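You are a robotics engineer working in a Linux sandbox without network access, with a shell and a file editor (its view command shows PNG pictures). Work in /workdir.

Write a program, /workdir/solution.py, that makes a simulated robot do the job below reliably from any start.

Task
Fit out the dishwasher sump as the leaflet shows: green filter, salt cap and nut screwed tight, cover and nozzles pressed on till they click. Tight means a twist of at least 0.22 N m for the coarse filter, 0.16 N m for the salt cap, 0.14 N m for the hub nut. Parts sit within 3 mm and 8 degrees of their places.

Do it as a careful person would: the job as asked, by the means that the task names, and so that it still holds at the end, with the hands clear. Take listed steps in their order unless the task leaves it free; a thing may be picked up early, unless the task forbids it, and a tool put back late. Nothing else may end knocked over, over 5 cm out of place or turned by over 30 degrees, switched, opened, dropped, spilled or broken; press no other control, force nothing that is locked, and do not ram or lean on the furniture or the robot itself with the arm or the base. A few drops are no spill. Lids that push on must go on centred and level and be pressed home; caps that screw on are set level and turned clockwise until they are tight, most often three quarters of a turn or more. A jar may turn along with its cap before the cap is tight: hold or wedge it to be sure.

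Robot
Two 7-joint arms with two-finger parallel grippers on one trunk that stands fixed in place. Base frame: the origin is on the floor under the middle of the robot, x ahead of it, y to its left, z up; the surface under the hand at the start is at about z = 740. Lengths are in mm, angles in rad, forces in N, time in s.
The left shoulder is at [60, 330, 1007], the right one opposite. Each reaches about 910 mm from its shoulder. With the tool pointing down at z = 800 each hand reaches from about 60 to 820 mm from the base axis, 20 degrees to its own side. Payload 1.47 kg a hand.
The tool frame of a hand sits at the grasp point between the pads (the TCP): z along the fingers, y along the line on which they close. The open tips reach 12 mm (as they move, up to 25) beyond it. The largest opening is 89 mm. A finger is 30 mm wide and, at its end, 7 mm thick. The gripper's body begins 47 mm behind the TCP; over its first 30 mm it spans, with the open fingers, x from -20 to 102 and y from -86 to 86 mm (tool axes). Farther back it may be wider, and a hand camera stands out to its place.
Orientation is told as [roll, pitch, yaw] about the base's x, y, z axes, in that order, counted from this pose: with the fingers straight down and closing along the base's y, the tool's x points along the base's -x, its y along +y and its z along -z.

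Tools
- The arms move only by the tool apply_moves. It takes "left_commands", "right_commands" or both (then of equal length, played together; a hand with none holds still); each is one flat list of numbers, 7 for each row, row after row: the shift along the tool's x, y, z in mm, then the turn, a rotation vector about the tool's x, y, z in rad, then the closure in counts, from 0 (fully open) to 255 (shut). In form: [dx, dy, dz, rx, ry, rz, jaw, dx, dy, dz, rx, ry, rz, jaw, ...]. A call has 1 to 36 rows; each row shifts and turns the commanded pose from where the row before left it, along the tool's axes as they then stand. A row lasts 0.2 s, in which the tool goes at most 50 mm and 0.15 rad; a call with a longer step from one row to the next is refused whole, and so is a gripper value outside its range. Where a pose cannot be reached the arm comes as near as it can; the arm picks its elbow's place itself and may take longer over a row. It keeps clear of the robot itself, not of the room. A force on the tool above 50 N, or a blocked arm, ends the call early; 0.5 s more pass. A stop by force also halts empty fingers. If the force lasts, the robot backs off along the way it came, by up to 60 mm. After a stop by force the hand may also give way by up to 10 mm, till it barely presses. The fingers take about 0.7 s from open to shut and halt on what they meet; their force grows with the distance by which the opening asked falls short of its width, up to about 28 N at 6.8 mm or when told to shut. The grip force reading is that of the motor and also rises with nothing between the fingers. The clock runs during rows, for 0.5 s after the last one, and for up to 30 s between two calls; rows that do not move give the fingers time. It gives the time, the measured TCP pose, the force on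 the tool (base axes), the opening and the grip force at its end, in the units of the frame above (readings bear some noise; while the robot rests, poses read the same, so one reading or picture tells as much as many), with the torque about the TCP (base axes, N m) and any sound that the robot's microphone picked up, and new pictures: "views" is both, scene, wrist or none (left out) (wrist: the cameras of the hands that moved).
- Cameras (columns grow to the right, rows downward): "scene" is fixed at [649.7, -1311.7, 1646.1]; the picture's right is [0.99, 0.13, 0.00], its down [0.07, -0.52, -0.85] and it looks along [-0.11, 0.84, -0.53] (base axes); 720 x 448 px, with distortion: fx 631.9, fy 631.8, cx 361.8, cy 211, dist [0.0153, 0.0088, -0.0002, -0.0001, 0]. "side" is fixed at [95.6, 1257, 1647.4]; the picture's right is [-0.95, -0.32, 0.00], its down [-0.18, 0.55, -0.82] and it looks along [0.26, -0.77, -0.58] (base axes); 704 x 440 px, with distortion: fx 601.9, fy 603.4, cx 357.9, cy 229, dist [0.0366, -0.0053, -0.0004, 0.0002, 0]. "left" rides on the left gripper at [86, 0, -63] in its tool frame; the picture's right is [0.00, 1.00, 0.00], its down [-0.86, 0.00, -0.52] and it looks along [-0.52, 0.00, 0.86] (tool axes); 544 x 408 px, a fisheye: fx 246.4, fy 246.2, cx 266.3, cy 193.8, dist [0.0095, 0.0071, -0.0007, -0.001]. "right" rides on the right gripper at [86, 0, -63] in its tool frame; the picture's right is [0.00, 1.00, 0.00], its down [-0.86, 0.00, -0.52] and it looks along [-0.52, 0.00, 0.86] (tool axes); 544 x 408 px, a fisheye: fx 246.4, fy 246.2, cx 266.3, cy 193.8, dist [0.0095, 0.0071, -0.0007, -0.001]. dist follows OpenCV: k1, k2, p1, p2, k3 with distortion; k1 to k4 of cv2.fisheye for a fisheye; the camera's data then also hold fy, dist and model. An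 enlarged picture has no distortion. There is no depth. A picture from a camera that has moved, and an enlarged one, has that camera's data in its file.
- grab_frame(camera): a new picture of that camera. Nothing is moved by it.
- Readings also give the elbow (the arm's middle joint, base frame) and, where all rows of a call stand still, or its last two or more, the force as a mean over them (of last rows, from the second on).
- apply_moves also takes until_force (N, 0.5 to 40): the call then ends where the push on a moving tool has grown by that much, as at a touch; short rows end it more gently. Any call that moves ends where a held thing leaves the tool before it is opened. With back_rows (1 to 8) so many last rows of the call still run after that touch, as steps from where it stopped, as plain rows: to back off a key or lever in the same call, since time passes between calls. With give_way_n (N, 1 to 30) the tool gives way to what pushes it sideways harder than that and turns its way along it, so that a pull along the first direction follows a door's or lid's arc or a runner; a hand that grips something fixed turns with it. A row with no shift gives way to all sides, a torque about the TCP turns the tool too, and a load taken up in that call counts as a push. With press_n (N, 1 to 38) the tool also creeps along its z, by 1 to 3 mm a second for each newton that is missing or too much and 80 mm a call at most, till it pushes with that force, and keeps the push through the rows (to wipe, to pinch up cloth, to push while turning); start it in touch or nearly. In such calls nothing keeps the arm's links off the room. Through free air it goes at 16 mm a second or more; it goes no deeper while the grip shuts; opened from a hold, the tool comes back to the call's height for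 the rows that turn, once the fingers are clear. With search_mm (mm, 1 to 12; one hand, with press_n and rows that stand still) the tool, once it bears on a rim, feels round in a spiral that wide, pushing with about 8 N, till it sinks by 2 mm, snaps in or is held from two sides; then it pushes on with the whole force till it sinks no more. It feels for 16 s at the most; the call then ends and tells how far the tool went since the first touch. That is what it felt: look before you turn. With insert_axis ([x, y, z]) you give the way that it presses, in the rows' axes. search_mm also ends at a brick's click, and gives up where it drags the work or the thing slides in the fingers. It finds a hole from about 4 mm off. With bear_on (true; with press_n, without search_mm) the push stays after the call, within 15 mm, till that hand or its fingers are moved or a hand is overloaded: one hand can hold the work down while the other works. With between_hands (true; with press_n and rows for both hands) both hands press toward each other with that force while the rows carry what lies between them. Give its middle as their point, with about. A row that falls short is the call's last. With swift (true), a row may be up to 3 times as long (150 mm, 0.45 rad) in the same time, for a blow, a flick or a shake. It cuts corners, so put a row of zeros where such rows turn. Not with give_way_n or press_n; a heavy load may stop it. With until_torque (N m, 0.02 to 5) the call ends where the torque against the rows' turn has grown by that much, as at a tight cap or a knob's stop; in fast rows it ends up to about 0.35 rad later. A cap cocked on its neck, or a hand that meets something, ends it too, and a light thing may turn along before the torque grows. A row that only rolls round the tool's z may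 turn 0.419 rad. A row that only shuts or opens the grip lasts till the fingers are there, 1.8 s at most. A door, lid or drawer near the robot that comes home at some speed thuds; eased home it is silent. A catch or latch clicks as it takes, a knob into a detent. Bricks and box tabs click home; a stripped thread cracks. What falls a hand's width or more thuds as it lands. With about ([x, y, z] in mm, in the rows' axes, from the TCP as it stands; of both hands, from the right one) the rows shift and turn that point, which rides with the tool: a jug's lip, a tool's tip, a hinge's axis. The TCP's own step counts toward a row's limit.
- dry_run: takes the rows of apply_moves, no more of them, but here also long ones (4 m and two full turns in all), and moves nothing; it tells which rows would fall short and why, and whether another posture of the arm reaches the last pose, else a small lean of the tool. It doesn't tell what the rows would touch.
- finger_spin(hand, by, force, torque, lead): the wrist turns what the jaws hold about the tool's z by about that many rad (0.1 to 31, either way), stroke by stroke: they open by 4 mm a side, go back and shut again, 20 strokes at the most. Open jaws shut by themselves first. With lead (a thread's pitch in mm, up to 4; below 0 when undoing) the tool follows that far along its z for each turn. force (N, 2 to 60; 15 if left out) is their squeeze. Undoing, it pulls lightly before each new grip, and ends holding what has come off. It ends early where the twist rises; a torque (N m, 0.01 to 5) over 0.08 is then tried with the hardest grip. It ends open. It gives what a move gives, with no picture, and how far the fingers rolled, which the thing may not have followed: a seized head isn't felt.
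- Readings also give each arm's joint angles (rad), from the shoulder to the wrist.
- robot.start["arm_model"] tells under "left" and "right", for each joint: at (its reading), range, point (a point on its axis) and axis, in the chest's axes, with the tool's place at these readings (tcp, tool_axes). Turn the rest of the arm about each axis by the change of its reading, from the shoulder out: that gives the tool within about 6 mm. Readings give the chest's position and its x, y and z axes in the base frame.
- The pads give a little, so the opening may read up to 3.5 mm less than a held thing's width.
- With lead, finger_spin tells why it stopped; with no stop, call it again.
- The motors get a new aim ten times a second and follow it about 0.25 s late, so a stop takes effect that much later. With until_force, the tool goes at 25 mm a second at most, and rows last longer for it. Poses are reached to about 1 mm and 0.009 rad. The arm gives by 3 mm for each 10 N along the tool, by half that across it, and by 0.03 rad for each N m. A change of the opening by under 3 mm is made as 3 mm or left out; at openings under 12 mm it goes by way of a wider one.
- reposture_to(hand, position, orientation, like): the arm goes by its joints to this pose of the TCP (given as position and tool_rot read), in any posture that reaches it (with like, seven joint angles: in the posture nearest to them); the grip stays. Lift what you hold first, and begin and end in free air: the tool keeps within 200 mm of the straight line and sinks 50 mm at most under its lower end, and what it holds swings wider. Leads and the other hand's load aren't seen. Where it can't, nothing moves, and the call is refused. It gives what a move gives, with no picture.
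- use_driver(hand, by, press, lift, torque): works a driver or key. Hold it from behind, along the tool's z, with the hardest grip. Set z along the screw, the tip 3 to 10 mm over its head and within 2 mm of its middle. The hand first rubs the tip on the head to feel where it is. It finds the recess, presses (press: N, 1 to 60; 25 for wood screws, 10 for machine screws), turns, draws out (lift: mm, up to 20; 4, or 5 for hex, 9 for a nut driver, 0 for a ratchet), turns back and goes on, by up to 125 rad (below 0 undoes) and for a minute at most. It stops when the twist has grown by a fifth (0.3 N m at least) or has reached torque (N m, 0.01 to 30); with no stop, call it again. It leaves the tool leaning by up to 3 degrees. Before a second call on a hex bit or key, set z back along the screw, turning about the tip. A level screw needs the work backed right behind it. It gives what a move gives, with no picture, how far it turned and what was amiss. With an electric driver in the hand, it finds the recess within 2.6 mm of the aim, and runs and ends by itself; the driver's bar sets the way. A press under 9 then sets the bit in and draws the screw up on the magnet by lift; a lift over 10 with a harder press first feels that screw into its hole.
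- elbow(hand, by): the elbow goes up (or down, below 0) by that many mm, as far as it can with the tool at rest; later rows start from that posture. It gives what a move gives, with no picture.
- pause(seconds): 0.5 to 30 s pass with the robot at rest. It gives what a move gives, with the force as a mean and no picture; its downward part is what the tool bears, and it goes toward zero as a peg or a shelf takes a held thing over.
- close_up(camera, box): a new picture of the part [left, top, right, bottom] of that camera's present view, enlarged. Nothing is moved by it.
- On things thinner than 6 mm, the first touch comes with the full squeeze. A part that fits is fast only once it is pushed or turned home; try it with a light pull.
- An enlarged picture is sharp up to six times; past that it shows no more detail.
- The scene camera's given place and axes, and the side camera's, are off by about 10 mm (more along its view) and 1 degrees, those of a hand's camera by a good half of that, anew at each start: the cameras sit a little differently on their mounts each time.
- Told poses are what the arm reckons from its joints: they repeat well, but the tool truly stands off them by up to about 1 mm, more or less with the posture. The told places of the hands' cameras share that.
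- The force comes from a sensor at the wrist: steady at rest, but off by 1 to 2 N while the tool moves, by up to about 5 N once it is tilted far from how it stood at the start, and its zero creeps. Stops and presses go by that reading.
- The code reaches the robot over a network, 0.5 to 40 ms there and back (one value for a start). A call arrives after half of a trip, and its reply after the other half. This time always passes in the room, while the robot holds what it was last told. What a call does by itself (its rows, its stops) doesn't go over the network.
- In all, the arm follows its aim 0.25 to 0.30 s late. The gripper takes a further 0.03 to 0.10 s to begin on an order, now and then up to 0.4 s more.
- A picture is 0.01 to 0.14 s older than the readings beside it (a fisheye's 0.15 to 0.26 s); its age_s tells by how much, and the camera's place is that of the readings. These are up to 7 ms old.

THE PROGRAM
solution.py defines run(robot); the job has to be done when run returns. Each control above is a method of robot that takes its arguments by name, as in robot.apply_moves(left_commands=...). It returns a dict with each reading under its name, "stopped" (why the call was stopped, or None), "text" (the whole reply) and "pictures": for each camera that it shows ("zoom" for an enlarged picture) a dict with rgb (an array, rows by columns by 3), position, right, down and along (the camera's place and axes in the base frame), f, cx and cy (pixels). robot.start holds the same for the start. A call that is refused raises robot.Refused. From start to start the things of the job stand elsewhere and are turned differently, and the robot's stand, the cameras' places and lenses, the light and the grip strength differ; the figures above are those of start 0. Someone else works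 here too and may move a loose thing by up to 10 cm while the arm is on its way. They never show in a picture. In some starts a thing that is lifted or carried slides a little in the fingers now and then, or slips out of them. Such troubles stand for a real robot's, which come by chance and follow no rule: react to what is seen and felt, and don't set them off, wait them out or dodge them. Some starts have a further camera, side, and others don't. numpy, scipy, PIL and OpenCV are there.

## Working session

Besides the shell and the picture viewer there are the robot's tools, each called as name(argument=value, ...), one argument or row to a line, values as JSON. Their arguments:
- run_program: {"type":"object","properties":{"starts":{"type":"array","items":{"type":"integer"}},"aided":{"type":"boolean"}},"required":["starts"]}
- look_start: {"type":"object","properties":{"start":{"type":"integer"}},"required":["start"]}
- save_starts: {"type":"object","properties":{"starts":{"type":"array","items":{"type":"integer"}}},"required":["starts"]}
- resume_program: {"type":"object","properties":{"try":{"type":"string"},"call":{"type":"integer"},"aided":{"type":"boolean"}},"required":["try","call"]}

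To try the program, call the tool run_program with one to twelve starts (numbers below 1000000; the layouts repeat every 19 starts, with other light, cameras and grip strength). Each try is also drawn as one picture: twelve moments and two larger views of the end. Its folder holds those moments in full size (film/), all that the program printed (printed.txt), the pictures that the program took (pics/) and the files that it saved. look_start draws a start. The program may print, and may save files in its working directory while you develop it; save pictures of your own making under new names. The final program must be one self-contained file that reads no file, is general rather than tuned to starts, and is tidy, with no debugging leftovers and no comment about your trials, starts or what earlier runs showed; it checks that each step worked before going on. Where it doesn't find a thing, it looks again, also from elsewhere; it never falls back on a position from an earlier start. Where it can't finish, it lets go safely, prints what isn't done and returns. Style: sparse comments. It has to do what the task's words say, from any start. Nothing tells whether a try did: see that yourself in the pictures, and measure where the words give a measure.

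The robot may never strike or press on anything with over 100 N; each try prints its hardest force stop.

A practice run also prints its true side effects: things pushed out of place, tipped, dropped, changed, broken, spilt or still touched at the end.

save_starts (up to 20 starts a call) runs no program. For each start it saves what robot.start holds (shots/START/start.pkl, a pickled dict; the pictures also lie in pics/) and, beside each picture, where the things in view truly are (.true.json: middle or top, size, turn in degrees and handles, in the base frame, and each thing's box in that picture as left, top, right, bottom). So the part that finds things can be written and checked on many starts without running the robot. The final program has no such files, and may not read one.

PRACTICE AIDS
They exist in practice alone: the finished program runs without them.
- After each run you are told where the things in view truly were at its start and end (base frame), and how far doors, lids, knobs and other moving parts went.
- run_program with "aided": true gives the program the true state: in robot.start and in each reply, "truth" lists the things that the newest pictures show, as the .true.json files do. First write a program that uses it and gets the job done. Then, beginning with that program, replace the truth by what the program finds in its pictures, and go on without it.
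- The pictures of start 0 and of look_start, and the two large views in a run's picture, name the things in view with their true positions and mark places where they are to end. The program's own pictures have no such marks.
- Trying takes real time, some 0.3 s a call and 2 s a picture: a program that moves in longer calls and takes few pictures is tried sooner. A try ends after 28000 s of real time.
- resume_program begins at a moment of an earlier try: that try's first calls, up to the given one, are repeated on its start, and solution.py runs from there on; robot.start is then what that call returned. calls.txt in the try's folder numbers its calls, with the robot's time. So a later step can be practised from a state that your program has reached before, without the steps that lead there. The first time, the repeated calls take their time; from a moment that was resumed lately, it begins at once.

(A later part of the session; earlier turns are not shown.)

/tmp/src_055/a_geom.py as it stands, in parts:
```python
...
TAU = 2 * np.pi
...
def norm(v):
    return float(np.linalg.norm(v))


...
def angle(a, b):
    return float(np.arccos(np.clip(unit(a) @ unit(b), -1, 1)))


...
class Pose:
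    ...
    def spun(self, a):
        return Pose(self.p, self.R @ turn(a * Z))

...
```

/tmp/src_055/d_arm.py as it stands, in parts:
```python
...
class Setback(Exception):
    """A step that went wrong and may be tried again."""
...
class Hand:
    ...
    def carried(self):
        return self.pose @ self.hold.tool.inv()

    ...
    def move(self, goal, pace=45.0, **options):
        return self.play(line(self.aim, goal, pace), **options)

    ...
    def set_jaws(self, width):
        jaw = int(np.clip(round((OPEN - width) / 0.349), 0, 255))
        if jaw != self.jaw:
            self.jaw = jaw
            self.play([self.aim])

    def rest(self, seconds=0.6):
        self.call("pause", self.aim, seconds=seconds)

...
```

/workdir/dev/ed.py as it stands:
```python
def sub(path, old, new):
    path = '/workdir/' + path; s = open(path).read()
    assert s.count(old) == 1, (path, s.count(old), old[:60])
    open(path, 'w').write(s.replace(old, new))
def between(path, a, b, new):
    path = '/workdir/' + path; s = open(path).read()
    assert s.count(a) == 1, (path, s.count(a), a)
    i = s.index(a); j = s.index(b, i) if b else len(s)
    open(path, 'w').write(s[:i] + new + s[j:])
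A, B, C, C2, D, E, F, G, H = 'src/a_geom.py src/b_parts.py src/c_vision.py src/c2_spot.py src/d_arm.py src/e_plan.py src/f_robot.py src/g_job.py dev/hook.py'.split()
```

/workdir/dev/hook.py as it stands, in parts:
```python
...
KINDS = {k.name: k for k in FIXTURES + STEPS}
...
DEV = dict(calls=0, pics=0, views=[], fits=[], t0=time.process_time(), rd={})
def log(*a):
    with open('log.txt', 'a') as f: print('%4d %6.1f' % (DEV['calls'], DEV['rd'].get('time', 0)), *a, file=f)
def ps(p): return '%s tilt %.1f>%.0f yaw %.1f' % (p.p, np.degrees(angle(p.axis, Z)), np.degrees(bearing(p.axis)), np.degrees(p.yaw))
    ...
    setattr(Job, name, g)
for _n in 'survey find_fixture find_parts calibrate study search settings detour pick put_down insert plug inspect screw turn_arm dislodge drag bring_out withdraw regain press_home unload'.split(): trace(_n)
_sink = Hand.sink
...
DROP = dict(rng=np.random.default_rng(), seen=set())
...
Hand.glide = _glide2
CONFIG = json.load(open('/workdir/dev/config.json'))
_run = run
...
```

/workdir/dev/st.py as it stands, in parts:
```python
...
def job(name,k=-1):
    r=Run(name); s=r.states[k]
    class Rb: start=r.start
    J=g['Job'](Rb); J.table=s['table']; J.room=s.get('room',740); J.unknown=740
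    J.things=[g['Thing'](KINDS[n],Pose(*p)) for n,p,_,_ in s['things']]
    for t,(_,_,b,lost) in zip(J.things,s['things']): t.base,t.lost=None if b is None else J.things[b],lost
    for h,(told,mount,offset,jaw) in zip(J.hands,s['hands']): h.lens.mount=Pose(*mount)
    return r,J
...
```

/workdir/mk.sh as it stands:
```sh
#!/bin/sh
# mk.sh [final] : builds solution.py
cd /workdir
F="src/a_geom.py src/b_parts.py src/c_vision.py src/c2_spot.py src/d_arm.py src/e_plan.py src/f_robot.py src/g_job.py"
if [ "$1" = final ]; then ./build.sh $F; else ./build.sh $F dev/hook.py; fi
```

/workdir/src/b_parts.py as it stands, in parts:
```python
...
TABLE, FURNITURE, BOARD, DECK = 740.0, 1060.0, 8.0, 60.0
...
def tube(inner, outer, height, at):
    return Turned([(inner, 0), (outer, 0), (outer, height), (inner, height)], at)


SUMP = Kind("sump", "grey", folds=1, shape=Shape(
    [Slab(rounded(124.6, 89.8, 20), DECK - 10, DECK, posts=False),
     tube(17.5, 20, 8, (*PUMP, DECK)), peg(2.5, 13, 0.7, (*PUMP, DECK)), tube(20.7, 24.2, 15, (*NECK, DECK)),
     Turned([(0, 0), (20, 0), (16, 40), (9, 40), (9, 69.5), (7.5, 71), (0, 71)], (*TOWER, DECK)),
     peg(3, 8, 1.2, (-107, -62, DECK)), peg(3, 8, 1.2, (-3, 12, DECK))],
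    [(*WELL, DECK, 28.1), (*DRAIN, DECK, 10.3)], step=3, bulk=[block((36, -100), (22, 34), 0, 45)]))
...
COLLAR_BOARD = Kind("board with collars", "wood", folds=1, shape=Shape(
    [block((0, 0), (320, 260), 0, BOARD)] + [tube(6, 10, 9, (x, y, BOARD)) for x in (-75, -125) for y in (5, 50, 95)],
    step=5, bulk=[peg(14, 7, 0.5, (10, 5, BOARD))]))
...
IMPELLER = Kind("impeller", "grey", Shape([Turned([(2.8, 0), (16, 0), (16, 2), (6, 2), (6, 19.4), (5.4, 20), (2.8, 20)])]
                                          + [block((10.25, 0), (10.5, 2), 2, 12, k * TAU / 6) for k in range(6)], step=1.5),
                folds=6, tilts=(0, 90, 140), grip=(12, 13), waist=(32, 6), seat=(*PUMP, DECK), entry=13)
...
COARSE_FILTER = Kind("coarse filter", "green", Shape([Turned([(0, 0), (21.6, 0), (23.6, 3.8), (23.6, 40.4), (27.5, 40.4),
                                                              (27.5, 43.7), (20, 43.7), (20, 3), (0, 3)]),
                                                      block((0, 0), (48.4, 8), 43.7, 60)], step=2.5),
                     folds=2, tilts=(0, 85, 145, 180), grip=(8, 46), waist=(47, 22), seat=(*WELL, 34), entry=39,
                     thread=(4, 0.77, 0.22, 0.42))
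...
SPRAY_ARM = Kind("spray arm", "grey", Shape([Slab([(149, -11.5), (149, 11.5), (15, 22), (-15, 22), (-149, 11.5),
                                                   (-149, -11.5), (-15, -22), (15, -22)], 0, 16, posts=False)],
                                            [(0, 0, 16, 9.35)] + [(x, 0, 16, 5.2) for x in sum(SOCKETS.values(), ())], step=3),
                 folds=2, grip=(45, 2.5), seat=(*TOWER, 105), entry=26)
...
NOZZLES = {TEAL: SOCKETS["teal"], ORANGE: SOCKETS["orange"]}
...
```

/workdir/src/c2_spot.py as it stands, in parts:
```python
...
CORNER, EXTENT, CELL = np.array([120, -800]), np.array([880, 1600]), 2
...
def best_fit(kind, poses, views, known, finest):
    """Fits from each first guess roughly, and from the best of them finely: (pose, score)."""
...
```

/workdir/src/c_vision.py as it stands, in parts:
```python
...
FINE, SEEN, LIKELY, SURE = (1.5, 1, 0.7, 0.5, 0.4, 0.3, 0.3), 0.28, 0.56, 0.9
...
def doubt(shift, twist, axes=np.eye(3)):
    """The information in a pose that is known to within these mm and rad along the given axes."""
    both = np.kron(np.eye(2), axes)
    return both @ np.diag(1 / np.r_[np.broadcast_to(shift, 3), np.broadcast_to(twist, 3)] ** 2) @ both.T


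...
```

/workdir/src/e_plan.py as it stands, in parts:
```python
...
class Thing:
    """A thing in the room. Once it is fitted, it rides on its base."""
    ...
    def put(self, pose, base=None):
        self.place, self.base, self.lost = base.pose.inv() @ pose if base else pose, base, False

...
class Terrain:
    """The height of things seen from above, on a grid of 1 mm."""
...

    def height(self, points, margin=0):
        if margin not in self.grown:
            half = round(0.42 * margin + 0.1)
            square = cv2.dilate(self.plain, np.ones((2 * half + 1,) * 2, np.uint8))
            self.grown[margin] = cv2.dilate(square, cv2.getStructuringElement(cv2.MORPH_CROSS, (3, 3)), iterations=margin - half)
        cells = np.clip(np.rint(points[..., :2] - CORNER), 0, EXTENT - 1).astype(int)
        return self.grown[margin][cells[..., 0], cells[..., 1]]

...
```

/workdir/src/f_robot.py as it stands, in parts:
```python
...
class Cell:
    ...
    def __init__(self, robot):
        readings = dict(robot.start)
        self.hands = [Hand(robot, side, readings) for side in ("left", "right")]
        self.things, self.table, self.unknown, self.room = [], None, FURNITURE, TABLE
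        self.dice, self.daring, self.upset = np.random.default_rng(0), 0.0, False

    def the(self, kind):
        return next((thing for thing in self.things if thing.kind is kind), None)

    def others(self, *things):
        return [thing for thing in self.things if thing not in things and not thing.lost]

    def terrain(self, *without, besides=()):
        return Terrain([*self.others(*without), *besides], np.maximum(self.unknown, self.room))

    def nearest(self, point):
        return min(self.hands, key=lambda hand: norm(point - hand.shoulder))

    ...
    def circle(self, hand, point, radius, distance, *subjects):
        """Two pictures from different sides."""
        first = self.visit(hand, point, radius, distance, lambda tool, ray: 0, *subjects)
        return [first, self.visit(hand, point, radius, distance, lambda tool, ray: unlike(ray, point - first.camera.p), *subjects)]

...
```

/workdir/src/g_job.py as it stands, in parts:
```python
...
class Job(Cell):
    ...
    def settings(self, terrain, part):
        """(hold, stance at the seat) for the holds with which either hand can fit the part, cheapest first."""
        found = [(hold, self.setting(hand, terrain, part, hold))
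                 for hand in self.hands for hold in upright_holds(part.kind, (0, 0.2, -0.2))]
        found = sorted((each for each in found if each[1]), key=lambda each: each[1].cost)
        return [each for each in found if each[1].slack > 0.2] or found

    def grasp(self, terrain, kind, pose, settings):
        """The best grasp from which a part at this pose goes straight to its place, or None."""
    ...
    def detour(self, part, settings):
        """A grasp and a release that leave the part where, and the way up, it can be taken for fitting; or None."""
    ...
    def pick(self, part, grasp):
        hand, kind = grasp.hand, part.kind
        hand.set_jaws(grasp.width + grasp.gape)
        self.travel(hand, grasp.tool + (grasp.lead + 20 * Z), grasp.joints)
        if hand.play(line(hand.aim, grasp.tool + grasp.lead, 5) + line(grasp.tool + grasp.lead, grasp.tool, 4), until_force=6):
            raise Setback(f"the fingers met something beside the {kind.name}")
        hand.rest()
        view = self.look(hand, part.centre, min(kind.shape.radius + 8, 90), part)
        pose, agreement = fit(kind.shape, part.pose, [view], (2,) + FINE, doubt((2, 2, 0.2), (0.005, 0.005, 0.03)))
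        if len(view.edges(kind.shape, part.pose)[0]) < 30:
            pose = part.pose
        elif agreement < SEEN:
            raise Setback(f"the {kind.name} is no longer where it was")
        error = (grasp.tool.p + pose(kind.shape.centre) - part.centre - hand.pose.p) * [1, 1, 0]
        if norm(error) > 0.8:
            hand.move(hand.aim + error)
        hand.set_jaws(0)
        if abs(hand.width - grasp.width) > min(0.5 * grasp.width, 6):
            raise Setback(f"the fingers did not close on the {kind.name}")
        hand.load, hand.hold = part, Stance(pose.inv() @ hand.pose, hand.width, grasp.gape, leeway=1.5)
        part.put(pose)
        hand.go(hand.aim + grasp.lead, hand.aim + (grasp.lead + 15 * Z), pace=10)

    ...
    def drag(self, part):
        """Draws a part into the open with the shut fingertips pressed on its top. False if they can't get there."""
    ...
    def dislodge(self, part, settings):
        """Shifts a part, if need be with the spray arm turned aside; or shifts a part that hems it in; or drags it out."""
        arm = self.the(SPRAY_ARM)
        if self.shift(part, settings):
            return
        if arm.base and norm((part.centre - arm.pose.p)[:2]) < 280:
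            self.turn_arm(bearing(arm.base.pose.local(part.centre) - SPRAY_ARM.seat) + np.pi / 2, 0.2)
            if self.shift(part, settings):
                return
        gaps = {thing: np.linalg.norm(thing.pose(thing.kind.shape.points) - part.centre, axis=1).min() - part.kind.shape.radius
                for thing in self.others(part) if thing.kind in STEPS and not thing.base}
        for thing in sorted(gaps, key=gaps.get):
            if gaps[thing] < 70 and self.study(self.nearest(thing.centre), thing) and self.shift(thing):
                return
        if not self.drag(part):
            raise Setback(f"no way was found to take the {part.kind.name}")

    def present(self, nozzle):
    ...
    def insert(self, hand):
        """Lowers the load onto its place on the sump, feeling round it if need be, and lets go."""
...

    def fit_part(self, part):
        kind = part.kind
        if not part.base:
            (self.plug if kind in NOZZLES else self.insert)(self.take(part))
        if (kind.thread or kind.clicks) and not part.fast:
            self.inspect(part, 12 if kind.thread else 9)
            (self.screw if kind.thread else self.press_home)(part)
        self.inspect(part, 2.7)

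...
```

```bash
cd /workdir && cp -r src /tmp/src_061 && cp -r src keep/src_061 && ./py - <<'E'
import sys; sys.path.insert(0,'dev')
from ed import *
sub(B,"tube(6, 10, 9, (x, y, BOARD))","tube(6, 10, 10, (x, y, BOARD))")
sub(E,'''    def height(self, points, margin=0):''','''    def swell(self, point):
        """Widens everything near the point by 1 mm."""
        i, j = np.clip(point[:2] - CORNER, 40, EXTENT - 40).astype(int)
        cells = np.s_[i - 40:i + 40, j - 40:j + 40]
        self.plain[cells] = cv2.dilate(self.plain[cells], None)

    def height(self, points, margin=0):''')
sub(F,'''        self.dice, self.daring, self.upset = np.random.default_rng(0), 0.0, False
''','''        self.dice, self.daring, self.upset, self.bumps = np.random.default_rng(0), 0.0, False, []
''')
sub(F,'''        return Terrain([*self.others(*without), *besides], np.maximum(self.unknown, self.room))
''','''        terrain = Terrain([*self.others(*without), *besides], np.maximum(self.unknown, self.room))
        for point in self.bumps:
            terrain.swell(point)
        return terrain
''')
sub(G,'''until_force=6):
            raise Setback(f"the fingers met something beside the {kind.name}")
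''','''until_force=6):
            self.bumps.append(part.centre)
            raise Setback(f"the fingers met something beside the {kind.name}")
        self.bumps.clear()
''')
sub(G,'''        if not self.drag(part):
            raise''','''        if not self.drag(part):
            self.bumps.clear()
            raise''')
sub(G,'''    def fit_part(self, part):
        kind = part.kind
''','''    def look_on_place(self, part):
        """Finds out whether a part that got away over its place has dropped onto it."""
        kind, radius = part.kind, part.kind.shape.radius
        seat = min(self.seats(part, 1), key=lambda seat: norm(seat.p - part.centre))
        if norm((seat.p - part.centre)[:2]) < 50:
            views = self.circle(self.nearest(seat.p), seat(kind.shape.centre), radius + 18, 145 + 1.1 * radius, part)
            spins = np.arange(0, TAU / kind.folds, 0.3) if kind in (IMPELLER, COARSE_FILTER) else [0]
            guesses = [seat.spun(a) + rise * Z for a in spins for rise in (0, 4, 8)]
            pose, score = best_fit(kind, guesses, views, doubt((1, 1, 3), (0.05, 0.05, 0.2)), 0.3)
            if score > LIKELY:
                part.put(seat.spun(pose.yaw - seat.yaw), self.the(SPRAY_ARM if kind in NOZZLES else SUMP))

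    def fit_part(self, part):
        kind = part.kind
        if part.lost:
            self.look_on_place(part)
''')
sub(H,"'survey find_fixture","'look_on_place survey find_fixture")
sub(H,'''CONFIG = json.load''','''def probe(self, part, label):
    keep = part.place, part.base, part.lost
    if not part.base: part.place = self.seats(part, 1)[0]
    seats = Job.seats
    if part.base: here = part.pose; Job.seats = lambda self, p, n: [here]
    n = len(DEV['fits'])
    try: self.look_on_place(part); log('  PROBE', label, part.kind.name, 'fit', len(DEV['fits']) - 1, '%.2f' % DEV['fits'][-1]['score'])
    except Setback as e: log('  PROBE failed', e)
    Job.seats = seats
    part.place, part.base, part.lost = keep
_fit_part, _inspect = Job.fit_part, Job.inspect
PROBED = set()
def _fit_part2(self, part):
    if CONFIG.get('probe') and (part.kind, 0) not in PROBED and not part.base:
        PROBED.add((part.kind, 0)); probe(self, Thing(part.kind, Pose()), 'absent')
    return _fit_part(self, part)
def _inspect2(self, part, play):
    if CONFIG.get('probe') and (part.kind, 1) not in PROBED:
        PROBED.add((part.kind, 1)); probe(self, part, 'present')
    return _inspect(self, part, play)
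Job.fit_part, Job.inspect = _fit_part2, _inspect2
_bear = Hand.bear
def _bear2(self, force, *a, **k):
    part = self.load
    if part and CONFIG.get('late') and part.kind.name in CONFIG.get('only', KINDS):
        if id(part) not in DROP:
            DROP[id(part)] = DROP['rng'].integers(int(part.kind.entry / 2.5) + 3) if DROP['rng'].random() < CONFIG['late'] * (0.5 if part.kind in NOZZLES else 1) else -1
        DROP[id(part)] -= 1
        if DROP[id(part)] == -1:
            self.load = None; self.set_jaws(self.hold.width + 8); self.rest(0.6)
            log('  DROPPED', part.kind.name, ps(self.carried)); print('DROPPED', part.kind.name, self.carried.p.round())
            self.move(self.aim + 45 * Z, 10); self.load = part; self.set_jaws(0)
    return _bear(self, force, *a, **k)
Hand.bear = _bear2
CONFIG = json.load''')
E
echo '{"probe":1}' > dev/config.json && ./mk.sh && cat dev/st.py | head -30
```

```text
2203 solution.py
from ov import *
np.set_printoptions(precision=1,suppress=True,linewidth=200)
def job(name,k=-1):
    r=Run(name); s=r.states[k]
    class Rb: start=r.start
    J=g['Job'](Rb); J.table=s['table']; J.room=s.get('room',740); J.unknown=740
    J.things=[g['Thing'](KINDS[n],Pose(*p)) for n,p,_,_ in s['things']]
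    for t,(_,_,b,lost) in zip(J.things,s['things']): t.base,t.lost=None if b is None else J.things[b],lost
    for h,(told,mount,offset,jaw) in zip(J.hands,s['hands']): h.lens.mount=Pose(*mount)
    return r,J
def topview(J,out,stances=(),box=(150,950,-700,700),scale=1):
    t=J.terrain().plain; im=cv2.applyColorMap(np.clip((t-735)*1.7,0,255).astype(np.uint8),cv2.COLORMAP_TURBO)
    for s in stances:
        for P in np.concatenate(s.nets()): im[int(P[0]-120),int(P[1]+800)]=255
    im=im[box[0]-120:box[1]-120,box[2]+800:box[3]+800][::-1,::-1]
    cv2.imwrite(out,cv2.resize(im,None,fx=scale,fy=scale,interpolation=cv2.INTER_NEAREST))
globals().update({k:v for k,v in g.items() if not k.startswith('__') and k not in ('run',)})
def layout(n):
    st,table,things=pickle.load(open('/workdir/dev/lay%d.pkl'%n,'rb'))
    class Rb: start=st
    J=Job(Rb); J.table=table; J.unknown=740; J.things=[Thing(KINDS[k],Pose(p,R)) for k,p,R in things]
    return J
```

```bash
cd /workdir && ./py - <<'E'
import sys; sys.path.insert(0,'dev')
from st import *
import time
for name in ('064_start202','064_start221','064_start240'):
    r,J=job(name,-1)
    k=[i for i,s in enumerate(r.states) if sum(b is not None for _,_,b,_ in s['things'])==11][0]
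    r,J=job(name,k)
    part=min((t for t in J.things if t.kind is TEAL), key=lambda t: norm(t.centre-[410,-300,757]))
    f=[f for f in r.fits if f['name']=='teal nozzle' and f['by']=='settle' and norm(Pose(*f['pose'])(TEAL.shape.centre)-part.centre)<8][-1]
    part.put(Pose(*f['pose']))
    for n in range(4):
        J.bumps=[part.centre]*n; t=time.time()
        T=J.terrain(part); S=J.settings(T,part); gr=J.grasp(T,TEAL,part.pose,S); d=J.detour(part,S)
        sh=lambda s: s and '%s cost %.1f tilt %.0f w%.0f+%.0f z %.1f'%(s.hand.side,s.cost,np.degrees(angle(s.tool.axis,-Z)),s.width,s.gape,s.tool.p[2])
        print(name,n,'direct',sh(gr),'| detour',d and sh(d[0]),'%.1fs'%(time.time()-t))
E
```

```text
064_start202 0 direct None | detour right cost 5.1 tilt 40 w18+12 z 779.5 3.8s
064_start202 1 direct None | detour right cost 5.8 tilt 40 w18+12 z 779.5 3.1s
064_start202 2 direct None | detour right cost 6.3 tilt 30 w18+12 z 778.7 2.8s
064_start202 3 direct None | detour right cost 6.8 tilt 40 w18+12 z 779.5 2.5s
064_start221 0 direct None | detour right cost 4.9 tilt 30 w18+12 z 778.7 3.6s
064_start221 1 direct None | detour right cost 5.2 tilt 40 w18+12 z 779.5 3.1s
064_start221 2 direct None | detour right cost 6.1 tilt 40 w18+12 z 778.0 2.8s
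064_start221 3 direct None | detour right cost 6.4 tilt 30 w18+12 z 778.7 2.4s
064_start240 0 direct None | detour right cost 5.2 tilt 0 w18+6 z 775.2 3.8s
064_start240 1 direct None | detour right cost 6.0 tilt 40 w18+12 z 778.2 3.0s
064_start240 2 direct None | detour right cost 6.3 tilt 30 w18+12 z 778.9 2.9s
064_start240 3 direct None | detour right cost 6.8 tilt 40 w18+12 z 779.7 2.5s
```

run_program(
  starts=[184,185,186,187,188,190,191,192],
)

```text
start 184: the program ran to its end; ended at 1979 s after 1350 calls; force stops 0; side effects: none; picture: runs/066_start184/film.png
truly, at the start (base frame, mm): dishwasher sump middle [600.0, -16.0, 805.0], turned 14.0 degrees; pump impeller middle [465.0, 155.0, 750.0], turned 134.0 degrees; check valve middle [665.0, 307.0, 762.0], turned 123.0 degrees; sieve plate middle [754.0, 490.0, 759.0], turned 28.0 degrees; fine filter middle [604.0, 534.0, 774.0], turned 160.0 degrees; bearing ring middle [610.0, -305.0, 757.0], turned -90.0 degrees; spare spray arm middle [547.0, -459.0, 754.0], turned 166.0 degrees; pump cover middle [641.0, 179.0, 752.0], turned 52.0 degrees; coarse filter middle [613.0, 373.0, 778.0], turned -92.0 degrees; salt cap middle [482.0, 390.0, 757.0], turned -124.0 degrees; hub nut middle [697.0, -225.0, 756.0], turned 109.0 degrees; orange nozzle middle [624.0, -256.0, 757.0], turned -25.0 degrees; teal nozzle middle [483.0, -189.0, 757.0], turned -155.0 degrees; teal nozzle middle [519.0, -362.0, 757.0], turned 50.0 degrees; teal nozzle middle [637.0, -365.0, 757.0], turned 137.0 degrees; teal nozzle middle [428.0, 40.0, 749.0], turned 83.0 degrees
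truly, at the end (base frame, mm): dishwasher sump middle [599.0, -16.0, 805.0], turned 14.0 degrees; pump impeller middle [645.0, -49.0, 810.0], turned 159.0 degrees; check valve middle [699.0, -34.0, 804.0], turned 109.0 degrees; sieve plate middle [549.0, -42.0, 809.0], turned 14.0 degrees; fine filter middle [549.0, -42.0, 784.0], turned 65.0 degrees; bearing ring middle [584.0, 43.0, 842.0], turned -61.0 degrees; spare spray arm middle [584.0, 43.0, 853.0], turned 113.0 degrees; pump cover middle [645.0, -48.0, 813.0], turned 34.0 degrees; coarse filter middle [549.0, -42.0, 804.0], turned 14.0 degrees; salt cap middle [665.0, 57.0, 809.0], turned 31.0 degrees; hub nut middle [584.0, 42.0, 870.0], turned -40.0 degrees; orange nozzle middle [625.0, -259.0, 757.0], turned -68.0 degrees; teal nozzle middle [464.0, -7.0, 749.0], turned 68.0 degrees; teal nozzle middle [523.0, -361.0, 757.0], turned 8.0 degrees; teal nozzle middle [637.0, -361.0, 757.0], turned 88.0 degrees; teal nozzle middle [441.0, -140.0, 749.0], turned 90.0 degrees
The salt cap is tight at 0.28 N m.
The coarse filter is tight at 0.46 N m.
The hub nut is tight at 0.23 N m.
Setback: the teal nozzle is no longer where it was.
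Setback: no way was found to take the teal nozzle.
Setback: no way was found to take the teal nozzle.
Setback: no way was found to take the teal nozzle.
Setback: no way was found to take the teal nozzle.
Setback: no way was found to take the teal nozzle.
Setback: no way was found to take the teal nozzle.
Setback: no way was found to take the teal nozzle.
Gave up: no way was found to take the teal nozzle. Not done: teal nozzle, teal nozzle, teal nozzle, teal nozzle, orange nozzle, orange nozzle.

start 185: the program ran to its end; ended at 1809 s after 1453 calls; force stops 0; side effects: none; picture: runs/066_start185/film.png
truly, at the start (base frame, mm): dishwasher sump middle [464.0, 68.0, 805.0], turned -123.0 degrees; pump impeller middle [352.0, 459.0, 758.0], turned 151.0 degrees; check valve middle [483.0, 282.0, 762.0], turned 68.0 degrees; sieve plate middle [648.0, 470.0, 760.0], turned -131.0 degrees; fine filter middle [481.0, 538.0, 776.0], turned 14.0 degrees; bearing ring middle [508.0, -260.0, 757.0], turned -89.0 degrees; spare spray arm middle [588.0, -392.0, 756.0], turned -5.0 degrees; pump cover middle [620.0, 308.0, 760.0], turned 134.0 degrees; coarse filter middle [451.0, 379.0, 778.0], turned -170.0 degrees; salt cap middle [363.0, 341.0, 757.0], turned -44.0 degrees; hub nut middle [620.0, -167.0, 756.0], turned -79.0 degrees; orange nozzle middle [312.0, -297.0, 749.0], turned -31.0 degrees; teal nozzle middle [474.0, -94.0, 749.0], turned 145.0 degrees; teal nozzle middle [400.0, -340.0, 757.0], turned -93.0 degrees; teal nozzle middle [496.0, -323.0, 757.0], turned -15.0 degrees; teal nozzle middle [467.0, -186.0, 757.0], turned 62.0 degrees
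truly, at the end (base frame, mm): dishwasher sump middle [464.0, 68.0, 805.0], turned -123.0 degrees; pump impeller middle [408.0, 60.0, 810.0], turned 93.0 degrees; check valve middle [378.0, 14.0, 804.0], turned 31.0 degrees; sieve plate middle [483.0, 121.0, 809.0], turned 57.0 degrees; fine filter middle [482.0, 121.0, 784.0], turned -57.0 degrees; bearing ring middle [514.0, 35.0, 842.0], turned -58.0 degrees; spare spray arm middle [514.0, 35.0, 853.0], turned 57.0 degrees; pump cover middle [408.0, 61.0, 813.0], turned 97.0 degrees; coarse filter middle [483.0, 121.0, 804.0], turned -125.0 degrees; salt cap middle [465.0, -31.0, 809.0], turned 70.0 degrees; hub nut middle [514.0, 35.0, 870.0], turned 125.0 degrees; orange nozzle middle [588.0, 148.0, 863.0], turned -85.0 degrees; teal nozzle middle [566.0, 114.0, 863.0], turned -49.0 degrees; teal nozzle middle [462.0, -45.0, 863.0], turned -55.0 degrees; teal nozzle middle [544.0, 81.0, 863.0], turned -165.0 degrees; teal nozzle middle [484.0, -11.0, 863.0], turned -59.0 degrees
The salt cap is tight at 0.27 N m.
The coarse filter is tight at 0.59 N m.
The hub nut is tight at 0.25 N m.

start 186: the program ran to its end; ended at 1883 s after 1499 calls; force stops 0; side effects: none; picture: runs/066_start186/film.png
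truly, at the start (base frame, mm): dishwasher sump middle [515.0, 110.0, 805.0], turned -90.0 degrees; pump impeller middle [718.0, 425.0, 750.0], turned 128.0 degrees; check valve middle [647.0, 166.0, 754.0], turned 161.0 degrees; sieve plate middle [520.0, 566.0, 756.0], turned -88.0 degrees; fine filter middle [316.0, 547.0, 774.0], turned 86.0 degrees; bearing ring middle [507.0, -197.0, 757.0], turned -88.0 degrees; spare spray arm middle [563.0, -365.0, 754.0], turned -137.0 degrees; pump cover middle [469.0, 310.0, 760.0], turned -81.0 degrees; coarse filter middle [478.0, 419.0, 778.0], turned -89.0 degrees; salt cap middle [564.0, 370.0, 757.0], turned 92.0 degrees; hub nut middle [335.0, -73.0, 753.0], turned 88.0 degrees; orange nozzle middle [558.0, -108.0, 757.0], turned -9.0 degrees; teal nozzle middle [512.0, -130.0, 757.0], turned -132.0 degrees; teal nozzle middle [365.0, 79.0, 749.0], turned -162.0 degrees; teal nozzle middle [327.0, -234.0, 749.0], turned -43.0 degrees; teal nozzle middle [387.0, 116.0, 749.0], turned 72.0 degrees
truly, at the end (base frame, mm): dishwasher sump middle [515.0, 111.0, 805.0], turned -90.0 degrees; pump impeller middle [472.0, 75.0, 810.0], turned 84.0 degrees; check valve middle [472.0, 19.0, 804.0], turned 140.0 degrees; sieve plate middle [502.0, 165.0, 809.0], turned 90.0 degrees; fine filter middle [502.0, 166.0, 784.0], turned 13.0 degrees; bearing ring middle [575.0, 111.0, 842.0], turned -65.0 degrees; spare spray arm middle [575.0, 111.0, 853.0], turned -90.0 degrees; pump cover middle [472.0, 75.0, 813.0], turned -112.0 degrees; coarse filter middle [502.0, 166.0, 804.0], turned -92.0 degrees; salt cap middle [569.0, 29.0, 809.0], turned -113.0 degrees; hub nut middle [575.0, 111.0, 870.0], turned -116.0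 degrees; orange nozzle middle [575.0, 245.0, 864.0], turned 39.0 degrees; teal nozzle middle [575.0, 56.0, 863.0], turned 174.0 degrees; teal nozzle middle [575.0, 205.0, 863.0], turned 104.0 degrees; teal nozzle middle [575.0, 16.0, 863.0], turned 172.0 degrees; teal nozzle middle [575.0, 166.0, 863.0], turned -174.0 degrees
The salt cap is tight at 0.24 N m.
Setback: the sieve plate is no longer where it was.
The coarse filter is tight at 0.59 N m.
The hub nut is tight at 0.24 N m.

start 187: the program ran to its end; ended at 1841 s after 1492 calls; force stops 0; side effects: none; picture: runs/066_start187/film.png
truly, at the start (base frame, mm): dishwasher sump middle [589.0, -73.0, 805.0], turned -112.0 degrees; pump impeller middle [647.0, 227.0, 758.0], turned 93.0 degrees; check valve middle [738.0, 162.0, 754.0], turned -77.0 degrees; sieve plate middle [567.0, 407.0, 756.0], turned -161.0 degrees; fine filter middle [399.0, 411.0, 775.0], turned -85.0 degrees; bearing ring middle [576.0, -421.0, 757.0], turned -92.0 degrees; spare spray arm middle [563.0, -510.0, 756.0], turned -2.0 degrees; pump cover middle [409.0, 228.0, 760.0], turned -48.0 degrees; coarse filter middle [557.0, 247.0, 778.0], turned 64.0 degrees; salt cap middle [390.0, -62.0, 749.0], turned -41.0 degrees; hub nut middle [399.0, -417.0, 754.0], turned -78.0 degrees; orange nozzle middle [388.0, -379.0, 749.0], turned -115.0 degrees; teal nozzle middle [472.0, -256.0, 749.0], turned -112.0 degrees; teal nozzle middle [561.0, -261.0, 749.0], turned -160.0 degrees; teal nozzle middle [406.0, -181.0, 749.0], turned 84.0 degrees; teal nozzle middle [467.0, -587.0, 749.0], turned -41.0 degrees
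truly, at the end (base frame, mm): dishwasher sump middle [589.0, -73.0, 805.0], turned -112.0 degrees; pump impeller middle [535.0, -91.0, 810.0], turned 63.0 degrees; check valve middle [515.0, -143.0, 804.0], turned -109.0 degrees; sieve plate middle [597.0, -17.0, 809.0], turned -112.0 degrees; fine filter middle [596.0, -18.0, 784.0], turned -144.0 degrees; bearing ring middle [644.0, -95.0, 842.0], turned -58.0 degrees; spare spray arm middle [644.0, -95.0, 853.0], turned 68.0 degrees; pump cover middle [535.0, -91.0, 813.0], turned -75.0 degrees; coarse filter middle [597.0, -17.0, 804.0], turned 68.0 degrees; salt cap middle [609.0, -170.0, 809.0], turned 144.0 degrees; hub nut middle [644.0, -95.0, 870.0], turned 78.0 degrees; orange nozzle middle [594.0, -220.0, 863.0], turned -40.0 degrees; teal nozzle middle [624.0, -146.0, 863.0], turned -176.0 degrees; teal nozzle middle [609.0, -183.0, 863.0], turned -88.0 degrees; teal nozzle middle [665.0, -44.0, 863.0], turned 144.0 degrees; teal nozzle middle [680.0, -7.0, 863.0], turned -31.0 degrees
The salt cap is tight at 0.26 N m.
The coarse filter is tight at 0.40 N m.
The hub nut is tight at 0.31 N m.

start 188: the program ran to its end; ended at 2026 s after 1578 calls; force stops 0; side effects: none; picture: runs/066_start188/film.png
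truly, at the start (base frame, mm): dishwasher sump middle [560.0, -29.0, 805.0], turned -91.0 degrees; pump impeller middle [610.0, 479.0, 750.0], turned -154.0 degrees; check valve middle [712.0, -49.0, 754.0], turned -129.0 degrees; sieve plate middle [766.0, 266.0, 754.0], turned -159.0 degrees; fine filter middle [456.0, 178.0, 778.0], turned 121.0 degrees; bearing ring middle [573.0, -359.0, 757.0], turned -88.0 degrees; spare spray arm middle [622.0, -488.0, 756.0], turned 178.0 degrees; pump cover middle [576.0, 159.0, 760.0], turned 95.0 degrees; coarse filter middle [546.0, 246.0, 778.0], turned -88.0 degrees; salt cap middle [593.0, 387.0, 756.0], turned 151.0 degrees; hub nut middle [651.0, -380.0, 756.0], turned -30.0 degrees; orange nozzle middle [684.0, -292.0, 757.0], turned -19.0 degrees; teal nozzle middle [694.0, -122.0, 749.0], turned 58.0 degrees; teal nozzle middle [414.0, -226.0, 749.0], turned 10.0 degrees; teal nozzle middle [422.0, -91.0, 749.0], turned 76.0 degrees; teal nozzle middle [460.0, -402.0, 757.0], turned -57.0 degrees
truly, at the end (base frame, mm): dishwasher sump middle [560.0, -29.0, 805.0], turned -91.0 degrees; pump impeller middle [516.0, -64.0, 810.0], turned 148.0 degrees; check valve middle [514.0, -120.0, 804.0], turned -128.0 degrees; sieve plate middle [548.0, 26.0, 809.0], turned 89.0 degrees; fine filter middle [548.0, 26.0, 784.0], turned 112.0 degrees; bearing ring middle [620.0, -31.0, 842.0], turned -59.0 degrees; spare spray arm middle [620.0, -31.0, 853.0], turned -91.0 degrees; pump cover middle [516.0, -64.0, 813.0], turned 73.0 degrees; coarse filter middle [548.0, 26.0, 804.0], turned -92.0 degrees; salt cap middle [612.0, -112.0, 809.0], turned -49.0 degrees; hub nut middle [620.0, -30.0, 870.0], turned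 -177.0 degrees; orange nozzle middle [623.0, 104.0, 863.0], turned 151.0 degrees; teal nozzle middle [619.0, -86.0, 863.0], turned -160.0 degrees; teal nozzle middle [618.0, -126.0, 863.0], turned -124.0 degrees; teal nozzle middle [622.0, 64.0, 863.0], turned -34.0 degrees; teal nozzle middle [621.0, 24.0, 863.0], turned 136.0 degrees
The salt cap is tight at 0.27 N m.
The coarse filter is tight at 0.44 N m.
The hub nut is tight at 0.34 N m.

start 190: the program ran to its end; ended at 1910 s after 1526 calls; force stops 0; side effects: none; picture: runs/066_start190/film.png
truly, at the start (base frame, mm): dishwasher sump middle [515.0, 110.0, 805.0], turned -90.0 degrees; pump impeller middle [676.0, 384.0, 758.0], turned 147.0 degrees; check valve middle [649.0, 221.0, 754.0], turned 51.0 degrees; sieve plate middle [626.0, 493.0, 764.0], turned -82.0 degrees; fine filter middle [507.0, 549.0, 778.0], turned -13.0 degrees; bearing ring middle [524.0, -235.0, 757.0], turned -94.0 degrees; spare spray arm middle [539.0, -348.0, 756.0], turned 16.0 degrees; pump cover middle [529.0, 288.0, 757.0], turned 19.0 degrees; coarse filter middle [498.0, 429.0, 778.0], turned -89.0 degrees; salt cap middle [351.0, 430.0, 756.0], turned 144.0 degrees; hub nut middle [650.0, -142.0, 756.0], turned -112.0 degrees; orange nozzle middle [352.0, -95.0, 749.0], turned 29.0 degrees; teal nozzle middle [444.0, -59.0, 749.0], turned 103.0 degrees; teal nozzle middle [526.0, -45.0, 749.0], turned -3.0 degrees; teal nozzle middle [498.0, -159.0, 757.0], turned -150.0 degrees; teal nozzle middle [378.0, -37.0, 749.0], turned 153.0 degrees
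truly, at the end (base frame, mm): dishwasher sump middle [515.0, 110.0, 805.0], turned -90.0 degrees; pump impeller middle [472.0, 74.0, 810.0], turned 112.0 degrees; check valve middle [473.0, 18.0, 804.0], turned 25.0 degrees; sieve plate middle [502.0, 165.0, 809.0], turned -90.0 degrees; fine filter middle [501.0, 165.0, 784.0], turned -60.0 degrees; bearing ring middle [575.0, 111.0, 842.0], turned -65.0 degrees; spare spray arm middle [575.0, 110.0, 853.0], turned 90.0 degrees; pump cover middle [472.0, 74.0, 813.0], turned 9.0 degrees; coarse filter middle [502.0, 165.0, 804.0], turned -91.0 degrees; salt cap middle [569.0, 28.0, 809.0], turned -93.0 degrees; hub nut middle [575.0, 110.0, 870.0], turned 94.0 degrees; orange nozzle middle [575.0, -25.0, 863.0], turned -123.0 degrees; teal nozzle middle [575.0, 205.0, 863.0], turned 164.0 degrees; teal nozzle middle [575.0, 165.0, 863.0], turned 174.0 degrees; teal nozzle middle [575.0, 15.0, 863.0], turned -138.0 degrees; teal nozzle middle [575.0, 55.0, 863.0], turned -165.0 degrees
The salt cap is tight at 0.26 N m.
The coarse filter is tight at 0.57 N m.
The hub nut is tight at 0.25 N m.
Setback: the orange nozzle did not find its socket.

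start 191: the program ran to its end; ended at 1850 s after 1475 calls; force stops 0; side effects: none; picture: runs/066_start191/film.png
truly, at the start (base frame, mm): dishwasher sump middle [488.0, 20.0, 805.0], turned -91.0 degrees; pump impeller middle [498.0, 473.0, 750.0], turned 22.0 degrees; check valve middle [316.0, 219.0, 754.0], turned -4.0 degrees; sieve plate middle [716.0, 309.0, 754.0], turned 23.0 degrees; fine filter middle [394.0, 247.0, 778.0], turned 5.0 degrees; bearing ring middle [510.0, -305.0, 757.0], turned -90.0 degrees; spare spray arm middle [529.0, -436.0, 756.0], turned 169.0 degrees; pump cover middle [589.0, 206.0, 760.0], turned 10.0 degrees; coarse filter middle [494.0, 294.0, 778.0], turned -87.0 degrees; salt cap middle [388.0, 395.0, 757.0], turned 161.0 degrees; hub nut middle [312.0, -202.0, 748.0], turned -100.0 degrees; orange nozzle middle [312.0, -133.0, 749.0], turned -83.0 degrees; teal nozzle middle [433.0, -150.0, 749.0], turned 131.0 degrees; teal nozzle middle [650.0, -90.0, 749.0], turned -58.0 degrees; teal nozzle middle [596.0, -200.0, 757.0], turned -145.0 degrees; teal nozzle middle [453.0, -190.0, 757.0], turned -99.0 degrees
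truly, at the end (base frame, mm): dishwasher sump middle [489.0, 20.0, 805.0], turned -91.0 degrees; pump impeller middle [445.0, -15.0, 810.0], turned -33.0 degrees; check valve middle [443.0, -71.0, 804.0], turned -34.0 degrees; sieve plate middle [477.0, 75.0, 809.0], turned -91.0 degrees; fine filter middle [477.0, 75.0, 784.0], turned -10.0 degrees; bearing ring middle [549.0, 19.0, 842.0], turned -59.0 degrees; spare spray arm middle [548.0, 18.0, 853.0], turned -91.0 degrees; pump cover middle [445.0, -15.0, 813.0], turned -20.0 degrees; coarse filter middle [477.0, 75.0, 804.0], turned -94.0 degrees; salt cap middle [541.0, -63.0, 809.0], turned -63.0 degrees; hub nut middle [549.0, 19.0, 870.0], turned 120.0 degrees; orange nozzle middle [550.0, 153.0, 863.0], turned 86.0 degrees; teal nozzle middle [549.0, 73.0, 863.0], turned 161.0 degrees; teal nozzle middle [547.0, -76.0, 863.0], turned -126.0 degrees; teal nozzle middle [549.0, 113.0, 863.0], turned -168.0 degrees; teal nozzle middle [547.0, -36.0, 863.0], turned -168.0 degrees
The salt cap is tight at 0.25 N m.
The coarse filter is tight at 0.51 N m.
The hub nut is tight at 0.24 N m.

start 192: the program ran to its end; ended at 1977 s after 1561 calls; force stops 0; side effects: none; picture: runs/066_start192/film.png
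truly, at the start (base frame, mm): dishwasher sump middle [502.0, 75.0, 805.0], turned -95.0 degrees; pump impeller middle [325.0, 299.0, 754.0], turned 98.0 degrees; check valve middle [519.0, 244.0, 751.0], turned -120.0 degrees; sieve plate middle [656.0, 439.0, 761.0], turned -40.0 degrees; fine filter middle [437.0, 527.0, 778.0], turned 109.0 degrees; bearing ring middle [527.0, -281.0, 757.0], turned -92.0 degrees; spare spray arm middle [585.0, -439.0, 753.0], turned 169.0 degrees; pump cover middle [655.0, 287.0, 760.0], turned -168.0 degrees; coarse filter middle [483.0, 396.0, 778.0], turned -93.0 degrees; salt cap middle [358.0, 437.0, 757.0], turned -37.0 degrees; hub nut middle [346.0, 25.0, 748.0], turned 36.0 degrees; orange nozzle middle [577.0, -104.0, 749.0], turned -76.0 degrees; teal nozzle middle [319.0, -375.0, 749.0], turned 102.0 degrees; teal nozzle middle [505.0, -209.0, 757.0], turned -102.0 degrees; teal nozzle middle [595.0, -304.0, 757.0], turned -7.0 degrees; teal nozzle middle [585.0, -222.0, 757.0], turned -125.0 degrees
truly, at the end (base frame, mm): dishwasher sump middle [502.0, 75.0, 805.0], turned -95.0 degrees; pump impeller middle [456.0, 43.0, 810.0], turned 56.0 degrees; check valve middle [451.0, -12.0, 804.0], turned -154.0 degrees; sieve plate middle [494.0, 131.0, 809.0], turned -95.0 degrees; fine filter middle [493.0, 132.0, 784.0], turned 91.0 degrees; bearing ring middle [562.0, 70.0, 842.0], turned -74.0 degrees; spare spray arm middle [562.0, 70.0, 853.0], turned -94.0 degrees; pump cover middle [456.0, 43.0, 813.0], turned 166.0 degrees; coarse filter middle [493.0, 131.0, 804.0], turned -95.0 degrees; salt cap middle [549.0, -11.0, 809.0], turned 104.0 degrees; hub nut middle [562.0, 71.0, 870.0], turned -125.0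 degrees; orange nozzle middle [572.0, 204.0, 863.0], turned 167.0 degrees; teal nozzle middle [555.0, -24.0, 863.0], turned 93.0 degrees; teal nozzle middle [566.0, 125.0, 863.0], turned 132.0 degrees; teal nozzle middle [569.0, 165.0, 863.0], turned 137.0 degrees; teal nozzle middle [557.0, 15.0, 863.0], turned -118.0 degrees
The salt cap is tight at 0.25 N m.
Setback: the sieve plate is no longer where it was.
The coarse filter is tight at 0.40 N m.
The hub nut is tight at 0.35 N m.
Setback: the teal nozzle can't be fitted with this grip.
```

```bash
cd /workdir; grep -h PROBE runs/066_*/log.txt | awk '{k=$5" "$6; a[k" "$4]=a[k" "$4]" "$NF} END{for(x in a) print x, a[x]}' | sort; L=runs/066_start184/log.txt; n=$(grep -n "===== teal" $L | head -1| cut -d: -f1); sed -n "$n,\$p" $L | grep -v "^ *[0-9]* *[0-9.]* *\. " | grep -v "fit#.*\(sight_arm\|pin_down\|regain\|spot\)" | cut -c1-190 | head -70; grep "pick teal\|pick orange" $L | cut -c1-120
```

```text
bearing ring absent  0.00 0.00 0.00 0.00 0.00 0.00 0.00 0.00
bearing ring present  0.87 0.97 0.92 1.20 1.18 0.97 1.16 0.97
check valve absent  0.00 0.00 0.00 0.00 0.00 0.00 0.00 0.01
check valve present  1.24 1.26 1.20 1.36 1.28 1.25 1.32 1.36
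coarse filter absent  0.00 0.00 0.00 0.01 0.00 0.01 0.00 0.00
coarse filter present  1.05 1.06 1.06 1.03 1.07 1.00 1.06 1.01
fine filter absent  0.37 0.38 0.36 0.37 0.36 0.36 0.37 0.45
fine filter present  0.92 0.98 0.91 0.83 0.91 0.89 0.88 0.96
hub nut absent  0.41 0.36 0.41 0.39 0.38 0.41 0.39 0.41
hub nut present  1.01 0.98 0.89 0.92 0.79 1.03 1.02 1.00
impeller fit absent  0.35 0.35 0.34 0.41 0.38 0.36 0.39 0.41
impeller fit present  0.94 0.95 0.88 0.84 0.86 0.97 0.96 0.93
orange nozzle absent  0.00 0.00 0.00 0.00 0.00 0.00 0.00
orange nozzle present  1.13 1.08 1.06 1.14 0.76 0.74 1.13
pump cover absent  0.39 0.43 0.39 0.43 0.42 0.39 0.39 0.40
pump cover present  1.07 0.99 0.89 1.01 0.96 0.98 1.03 0.98
salt cap absent  0.00 0.01 0.00 0.00 0.00 0.00 0.00 0.01
salt cap present  1.21 1.21 1.13 1.24 1.24 1.22 1.27 1.23
sieve plate absent  0.60 0.65 0.55 0.54 0.56 0.57 0.58 0.56
sieve plate present  0.96 0.94 0.92 0.84 1.00 0.96 0.96 0.98
spray arm absent  0.15 0.14 0.09 0.11 0.09 0.16 0.10 0.10
spray arm present  0.65 0.70 0.47 0.54 0.58 0.66 0.69 0.66
teal nozzle absent  0.00 0.00 0.00 0.04 0.00 0.00 0.07 0.04
teal nozzle present  1.09 1.06 1.09 1.16 1.13 1.19 1.14
 996 1376.4 ===== teal nozzle cpu 108
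 996 1376.4 > look_on_place teal nozzle
1002 1382.4     fit#165 look_on_place teal nozzle v [170, 171] score 0.00 [635.38  59.21 851.44] tilt 6.6>68 yaw 1.2 moved [-1.28  3.66 -0.43] [-6.04  2.57  1.35]
1002 1382.4   PROBE absent teal nozzle fit 165 0.00
1002 1382.4 > settings  teal nozzle
1002 1382.4 < settings  cpu 0.3
1002 1382.4 > study right teal nozzle
1014 1401.7 < study False cpu 2.3
1014 1401.7 > search teal nozzle
1021 1411.0 > study right teal nozzle
1030 1429.7     fit#176 settle teal nozzle v [176, 177] score 0.75 [451.28 -52.23 749.57] tilt 90.0>-180 yaw -110.6 moved [0.   0.   0.58] [ 0.    0.01 -0.01]
1030 1429.7 < study True cpu 0.7
1030 1429.7 < search None cpu 3.9
1030 1429.7 > settings  teal nozzle
1030 1429.7 < settings  cpu 0.3
1030 1429.7 > dislodge teal nozzle 
1030 1429.7 > detour teal nozzle 
1030 1429.7 < detour <right cost 3.8 [428.11 -52.31 767.81] tilt 60.2>-180 yaw -179.8 w 18+12 q [-0.1   0.64  1.    2.56 -2.2   1.33  2.62]> <right cost 3.8 [ 427.82 -100.    768.23] tilt 60
1030 1429.7 > pick teal nozzle <right cost 3.8 [428.11 -52.31 767.81] tilt 60.2>-180 yaw -179.8 w 18+12 q [-0.1   0.64  1.    2.56 -2.2   1.33  2.62]>
1037 1442.2     fit#177 pick teal nozzle v [178] score 0.79 [451.46 -52.27 749.44] tilt 89.9>180 yaw -160.8 moved [ 0.17  0.01 -0.12] [-0.    0.07 -0.32]
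1039 1444.6 > put_down right <right cost 3.8 [ 427.82 -100.    768.23] tilt 60.2>180 yaw 180.0 w 18+12 q [-0.22  0.54  1.    2.67 -2.28  1.26  2.68]>
1045 1452.5 > settings  teal nozzle
1045 1452.5 < settings  cpu 0.4
1045 1452.5 > study right teal nozzle
1056 1467.0     fit#179 settle teal nozzle v [179, 180] score 0.76 [ 450.82 -101.83  749.61] tilt 90.0>-180 yaw -89.8 moved [ 0.   -0.    0.63] [-0.   -0.01  0.04]
1056 1467.0 < study True cpu 0.7
1056 1467.0 > settings  teal nozzle
1056 1467.0 < settings  cpu 0.4
1056 1467.0 > pick teal nozzle <left cost 2.5 [ 423.5  -101.87  767.74] tilt 4.1>-180 yaw 0.1 w 18+12 q [ 0.89  0.56 -0.    1.89 -0.09  0.64 -2.18]>
1065 1483.7     fit#180 pick teal nozzle v [181] score 0.04 [ 450.91 -100.52  749.63] tilt 90.0>179 yaw -90.7 moved [0.1  1.44 0.02] [-0.    0.01 -0.7 ]
1065 1483.7   ! SETBACK in pick the teal nozzle is no longer where it was
1065 1483.7 > withdraw 
1066 1485.1 > regain 
1076 1502.1 > settings  teal nozzle
1076 1502.1 < settings  cpu 0.4
1076 1502.1 > study right teal nozzle
1095 1526.9 < study True cpu 5.1
1095 1526.9 > settings  teal nozzle
1095 1526.9 < settings  cpu 0.4
1095 1526.9 > dislodge teal nozzle 
1095 1526.9 > detour teal nozzle 
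1095 1526.9 > turn_arm -0.9187922460541582 0.2
1095 1526.9 > regain 
1109 1558.3 > regain 
1124 1582.1 > regain 
1131 1592.9 < turn_arm None cpu 4.4
1131 1592.9 > detour teal nozzle 
1131 1592.9 > study right teal nozzle
1138 1607.1 < study True cpu 0.7
1138 1607.1 > detour teal nozzle 
1138 1607.1 > drag teal nozzle
1150 1630.0     sink 3 N: at -3.4 felt [-0.2  0.   0.1] 
1151 1631.1 < drag True cpu 0.4
1151 1631.1 < dislodge None cpu 11.0
1151 1631.1 > settings  teal nozzle
1151 1631.1 < settings  cpu 0.4
1151 1631.1 > study right teal nozzle
1162 1647.1 < study False cpu 2.5
1162 1647.1 > search teal nozzle
1169 1658.1 > study right teal nozzle
1187 1681.0 < study True cpu 3.0
1187 1681.0 < search None cpu 4.7
1187 1681.0 > settings  teal nozzle
1187 1681.0 < settings  cpu 0.4
1187 1681.0 > dislodge teal nozzle 
1187 1681.0 > detour teal nozzle 
1187 1681.0 > turn_arm -1.4326477330694143 0.2
1187 1681.0 > regain 
1201 1708.0 > regain 
1208 1718.2 > detour teal nozzle 
 119  193.8 > pick teal nozzle <left cost 0.8 [424.17  41.27 766.72] tilt 0.0>-4 yaw 172.7 w 18+12 q [ 0.71  0.33 -0.04 
 127  205.0     fit#26 pick teal nozzle v [32] score 0.00 [416.73  42.23 749.25] tilt 90.0>-7 yaw 25.2 moved [0. 0. 0.] 
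 145  231.2 > pick teal nozzle <right cost 0.0 [ 483.42 -186.43  774.62] tilt 0.0>-105 yaw -116.6 w 18+12 q [ 0.36  0.27
 152  241.8     fit#29 pick teal nozzle v [35] score 0.82 [ 477.45 -198.32  757.51] tilt 90.0>63 yaw 161.5 moved [0.08 0
 167  263.6 > pick orange nozzle <right cost 2.6 [ 414.73 -197.2   767.98] tilt 0.0>123 yaw -84.5 w 18+12 q [ 0.35  0.12
 174  274.3     fit#32 pick orange nozzle v [38] score 0.81 [ 414.81 -195.85  744.37] tilt 63.6>-85 yaw -130.7 moved [ 0
 802 1035.9 > pick teal nozzle <right cost 0.2 [ 458.47 -141.68  766.72] tilt 0.0>123 yaw 59.9 w 18+12 q [ 0.44  0.27 -0
 809 1050.5     fit#135 pick teal nozzle v [142] score 0.82 [ 465.13 -130.07  749.23] tilt 89.9>-120 yaw 151.1 moved [-0
1030 1429.7 > pick teal nozzle <right cost 3.8 [428.11 -52.31 767.81] tilt 60.2>-180 yaw -179.8 w 18+12 q [-0.1   0.64  
1037 1442.2     fit#177 pick teal nozzle v [178] score 0.79 [451.46 -52.27 749.44] tilt 89.9>180 yaw -160.8 moved [ 0.17
1056 1467.0 > pick teal nozzle <left cost 2.5 [ 423.5  -101.87  767.74] tilt 4.1>-180 yaw 0.1 w 18+12 q [ 0.89  0.56 -0.
1065 1483.7     fit#180 pick teal nozzle v [181] score 0.04 [ 450.91 -100.52  749.63] tilt 90.0>179 yaw -90.7 moved [0.1
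```

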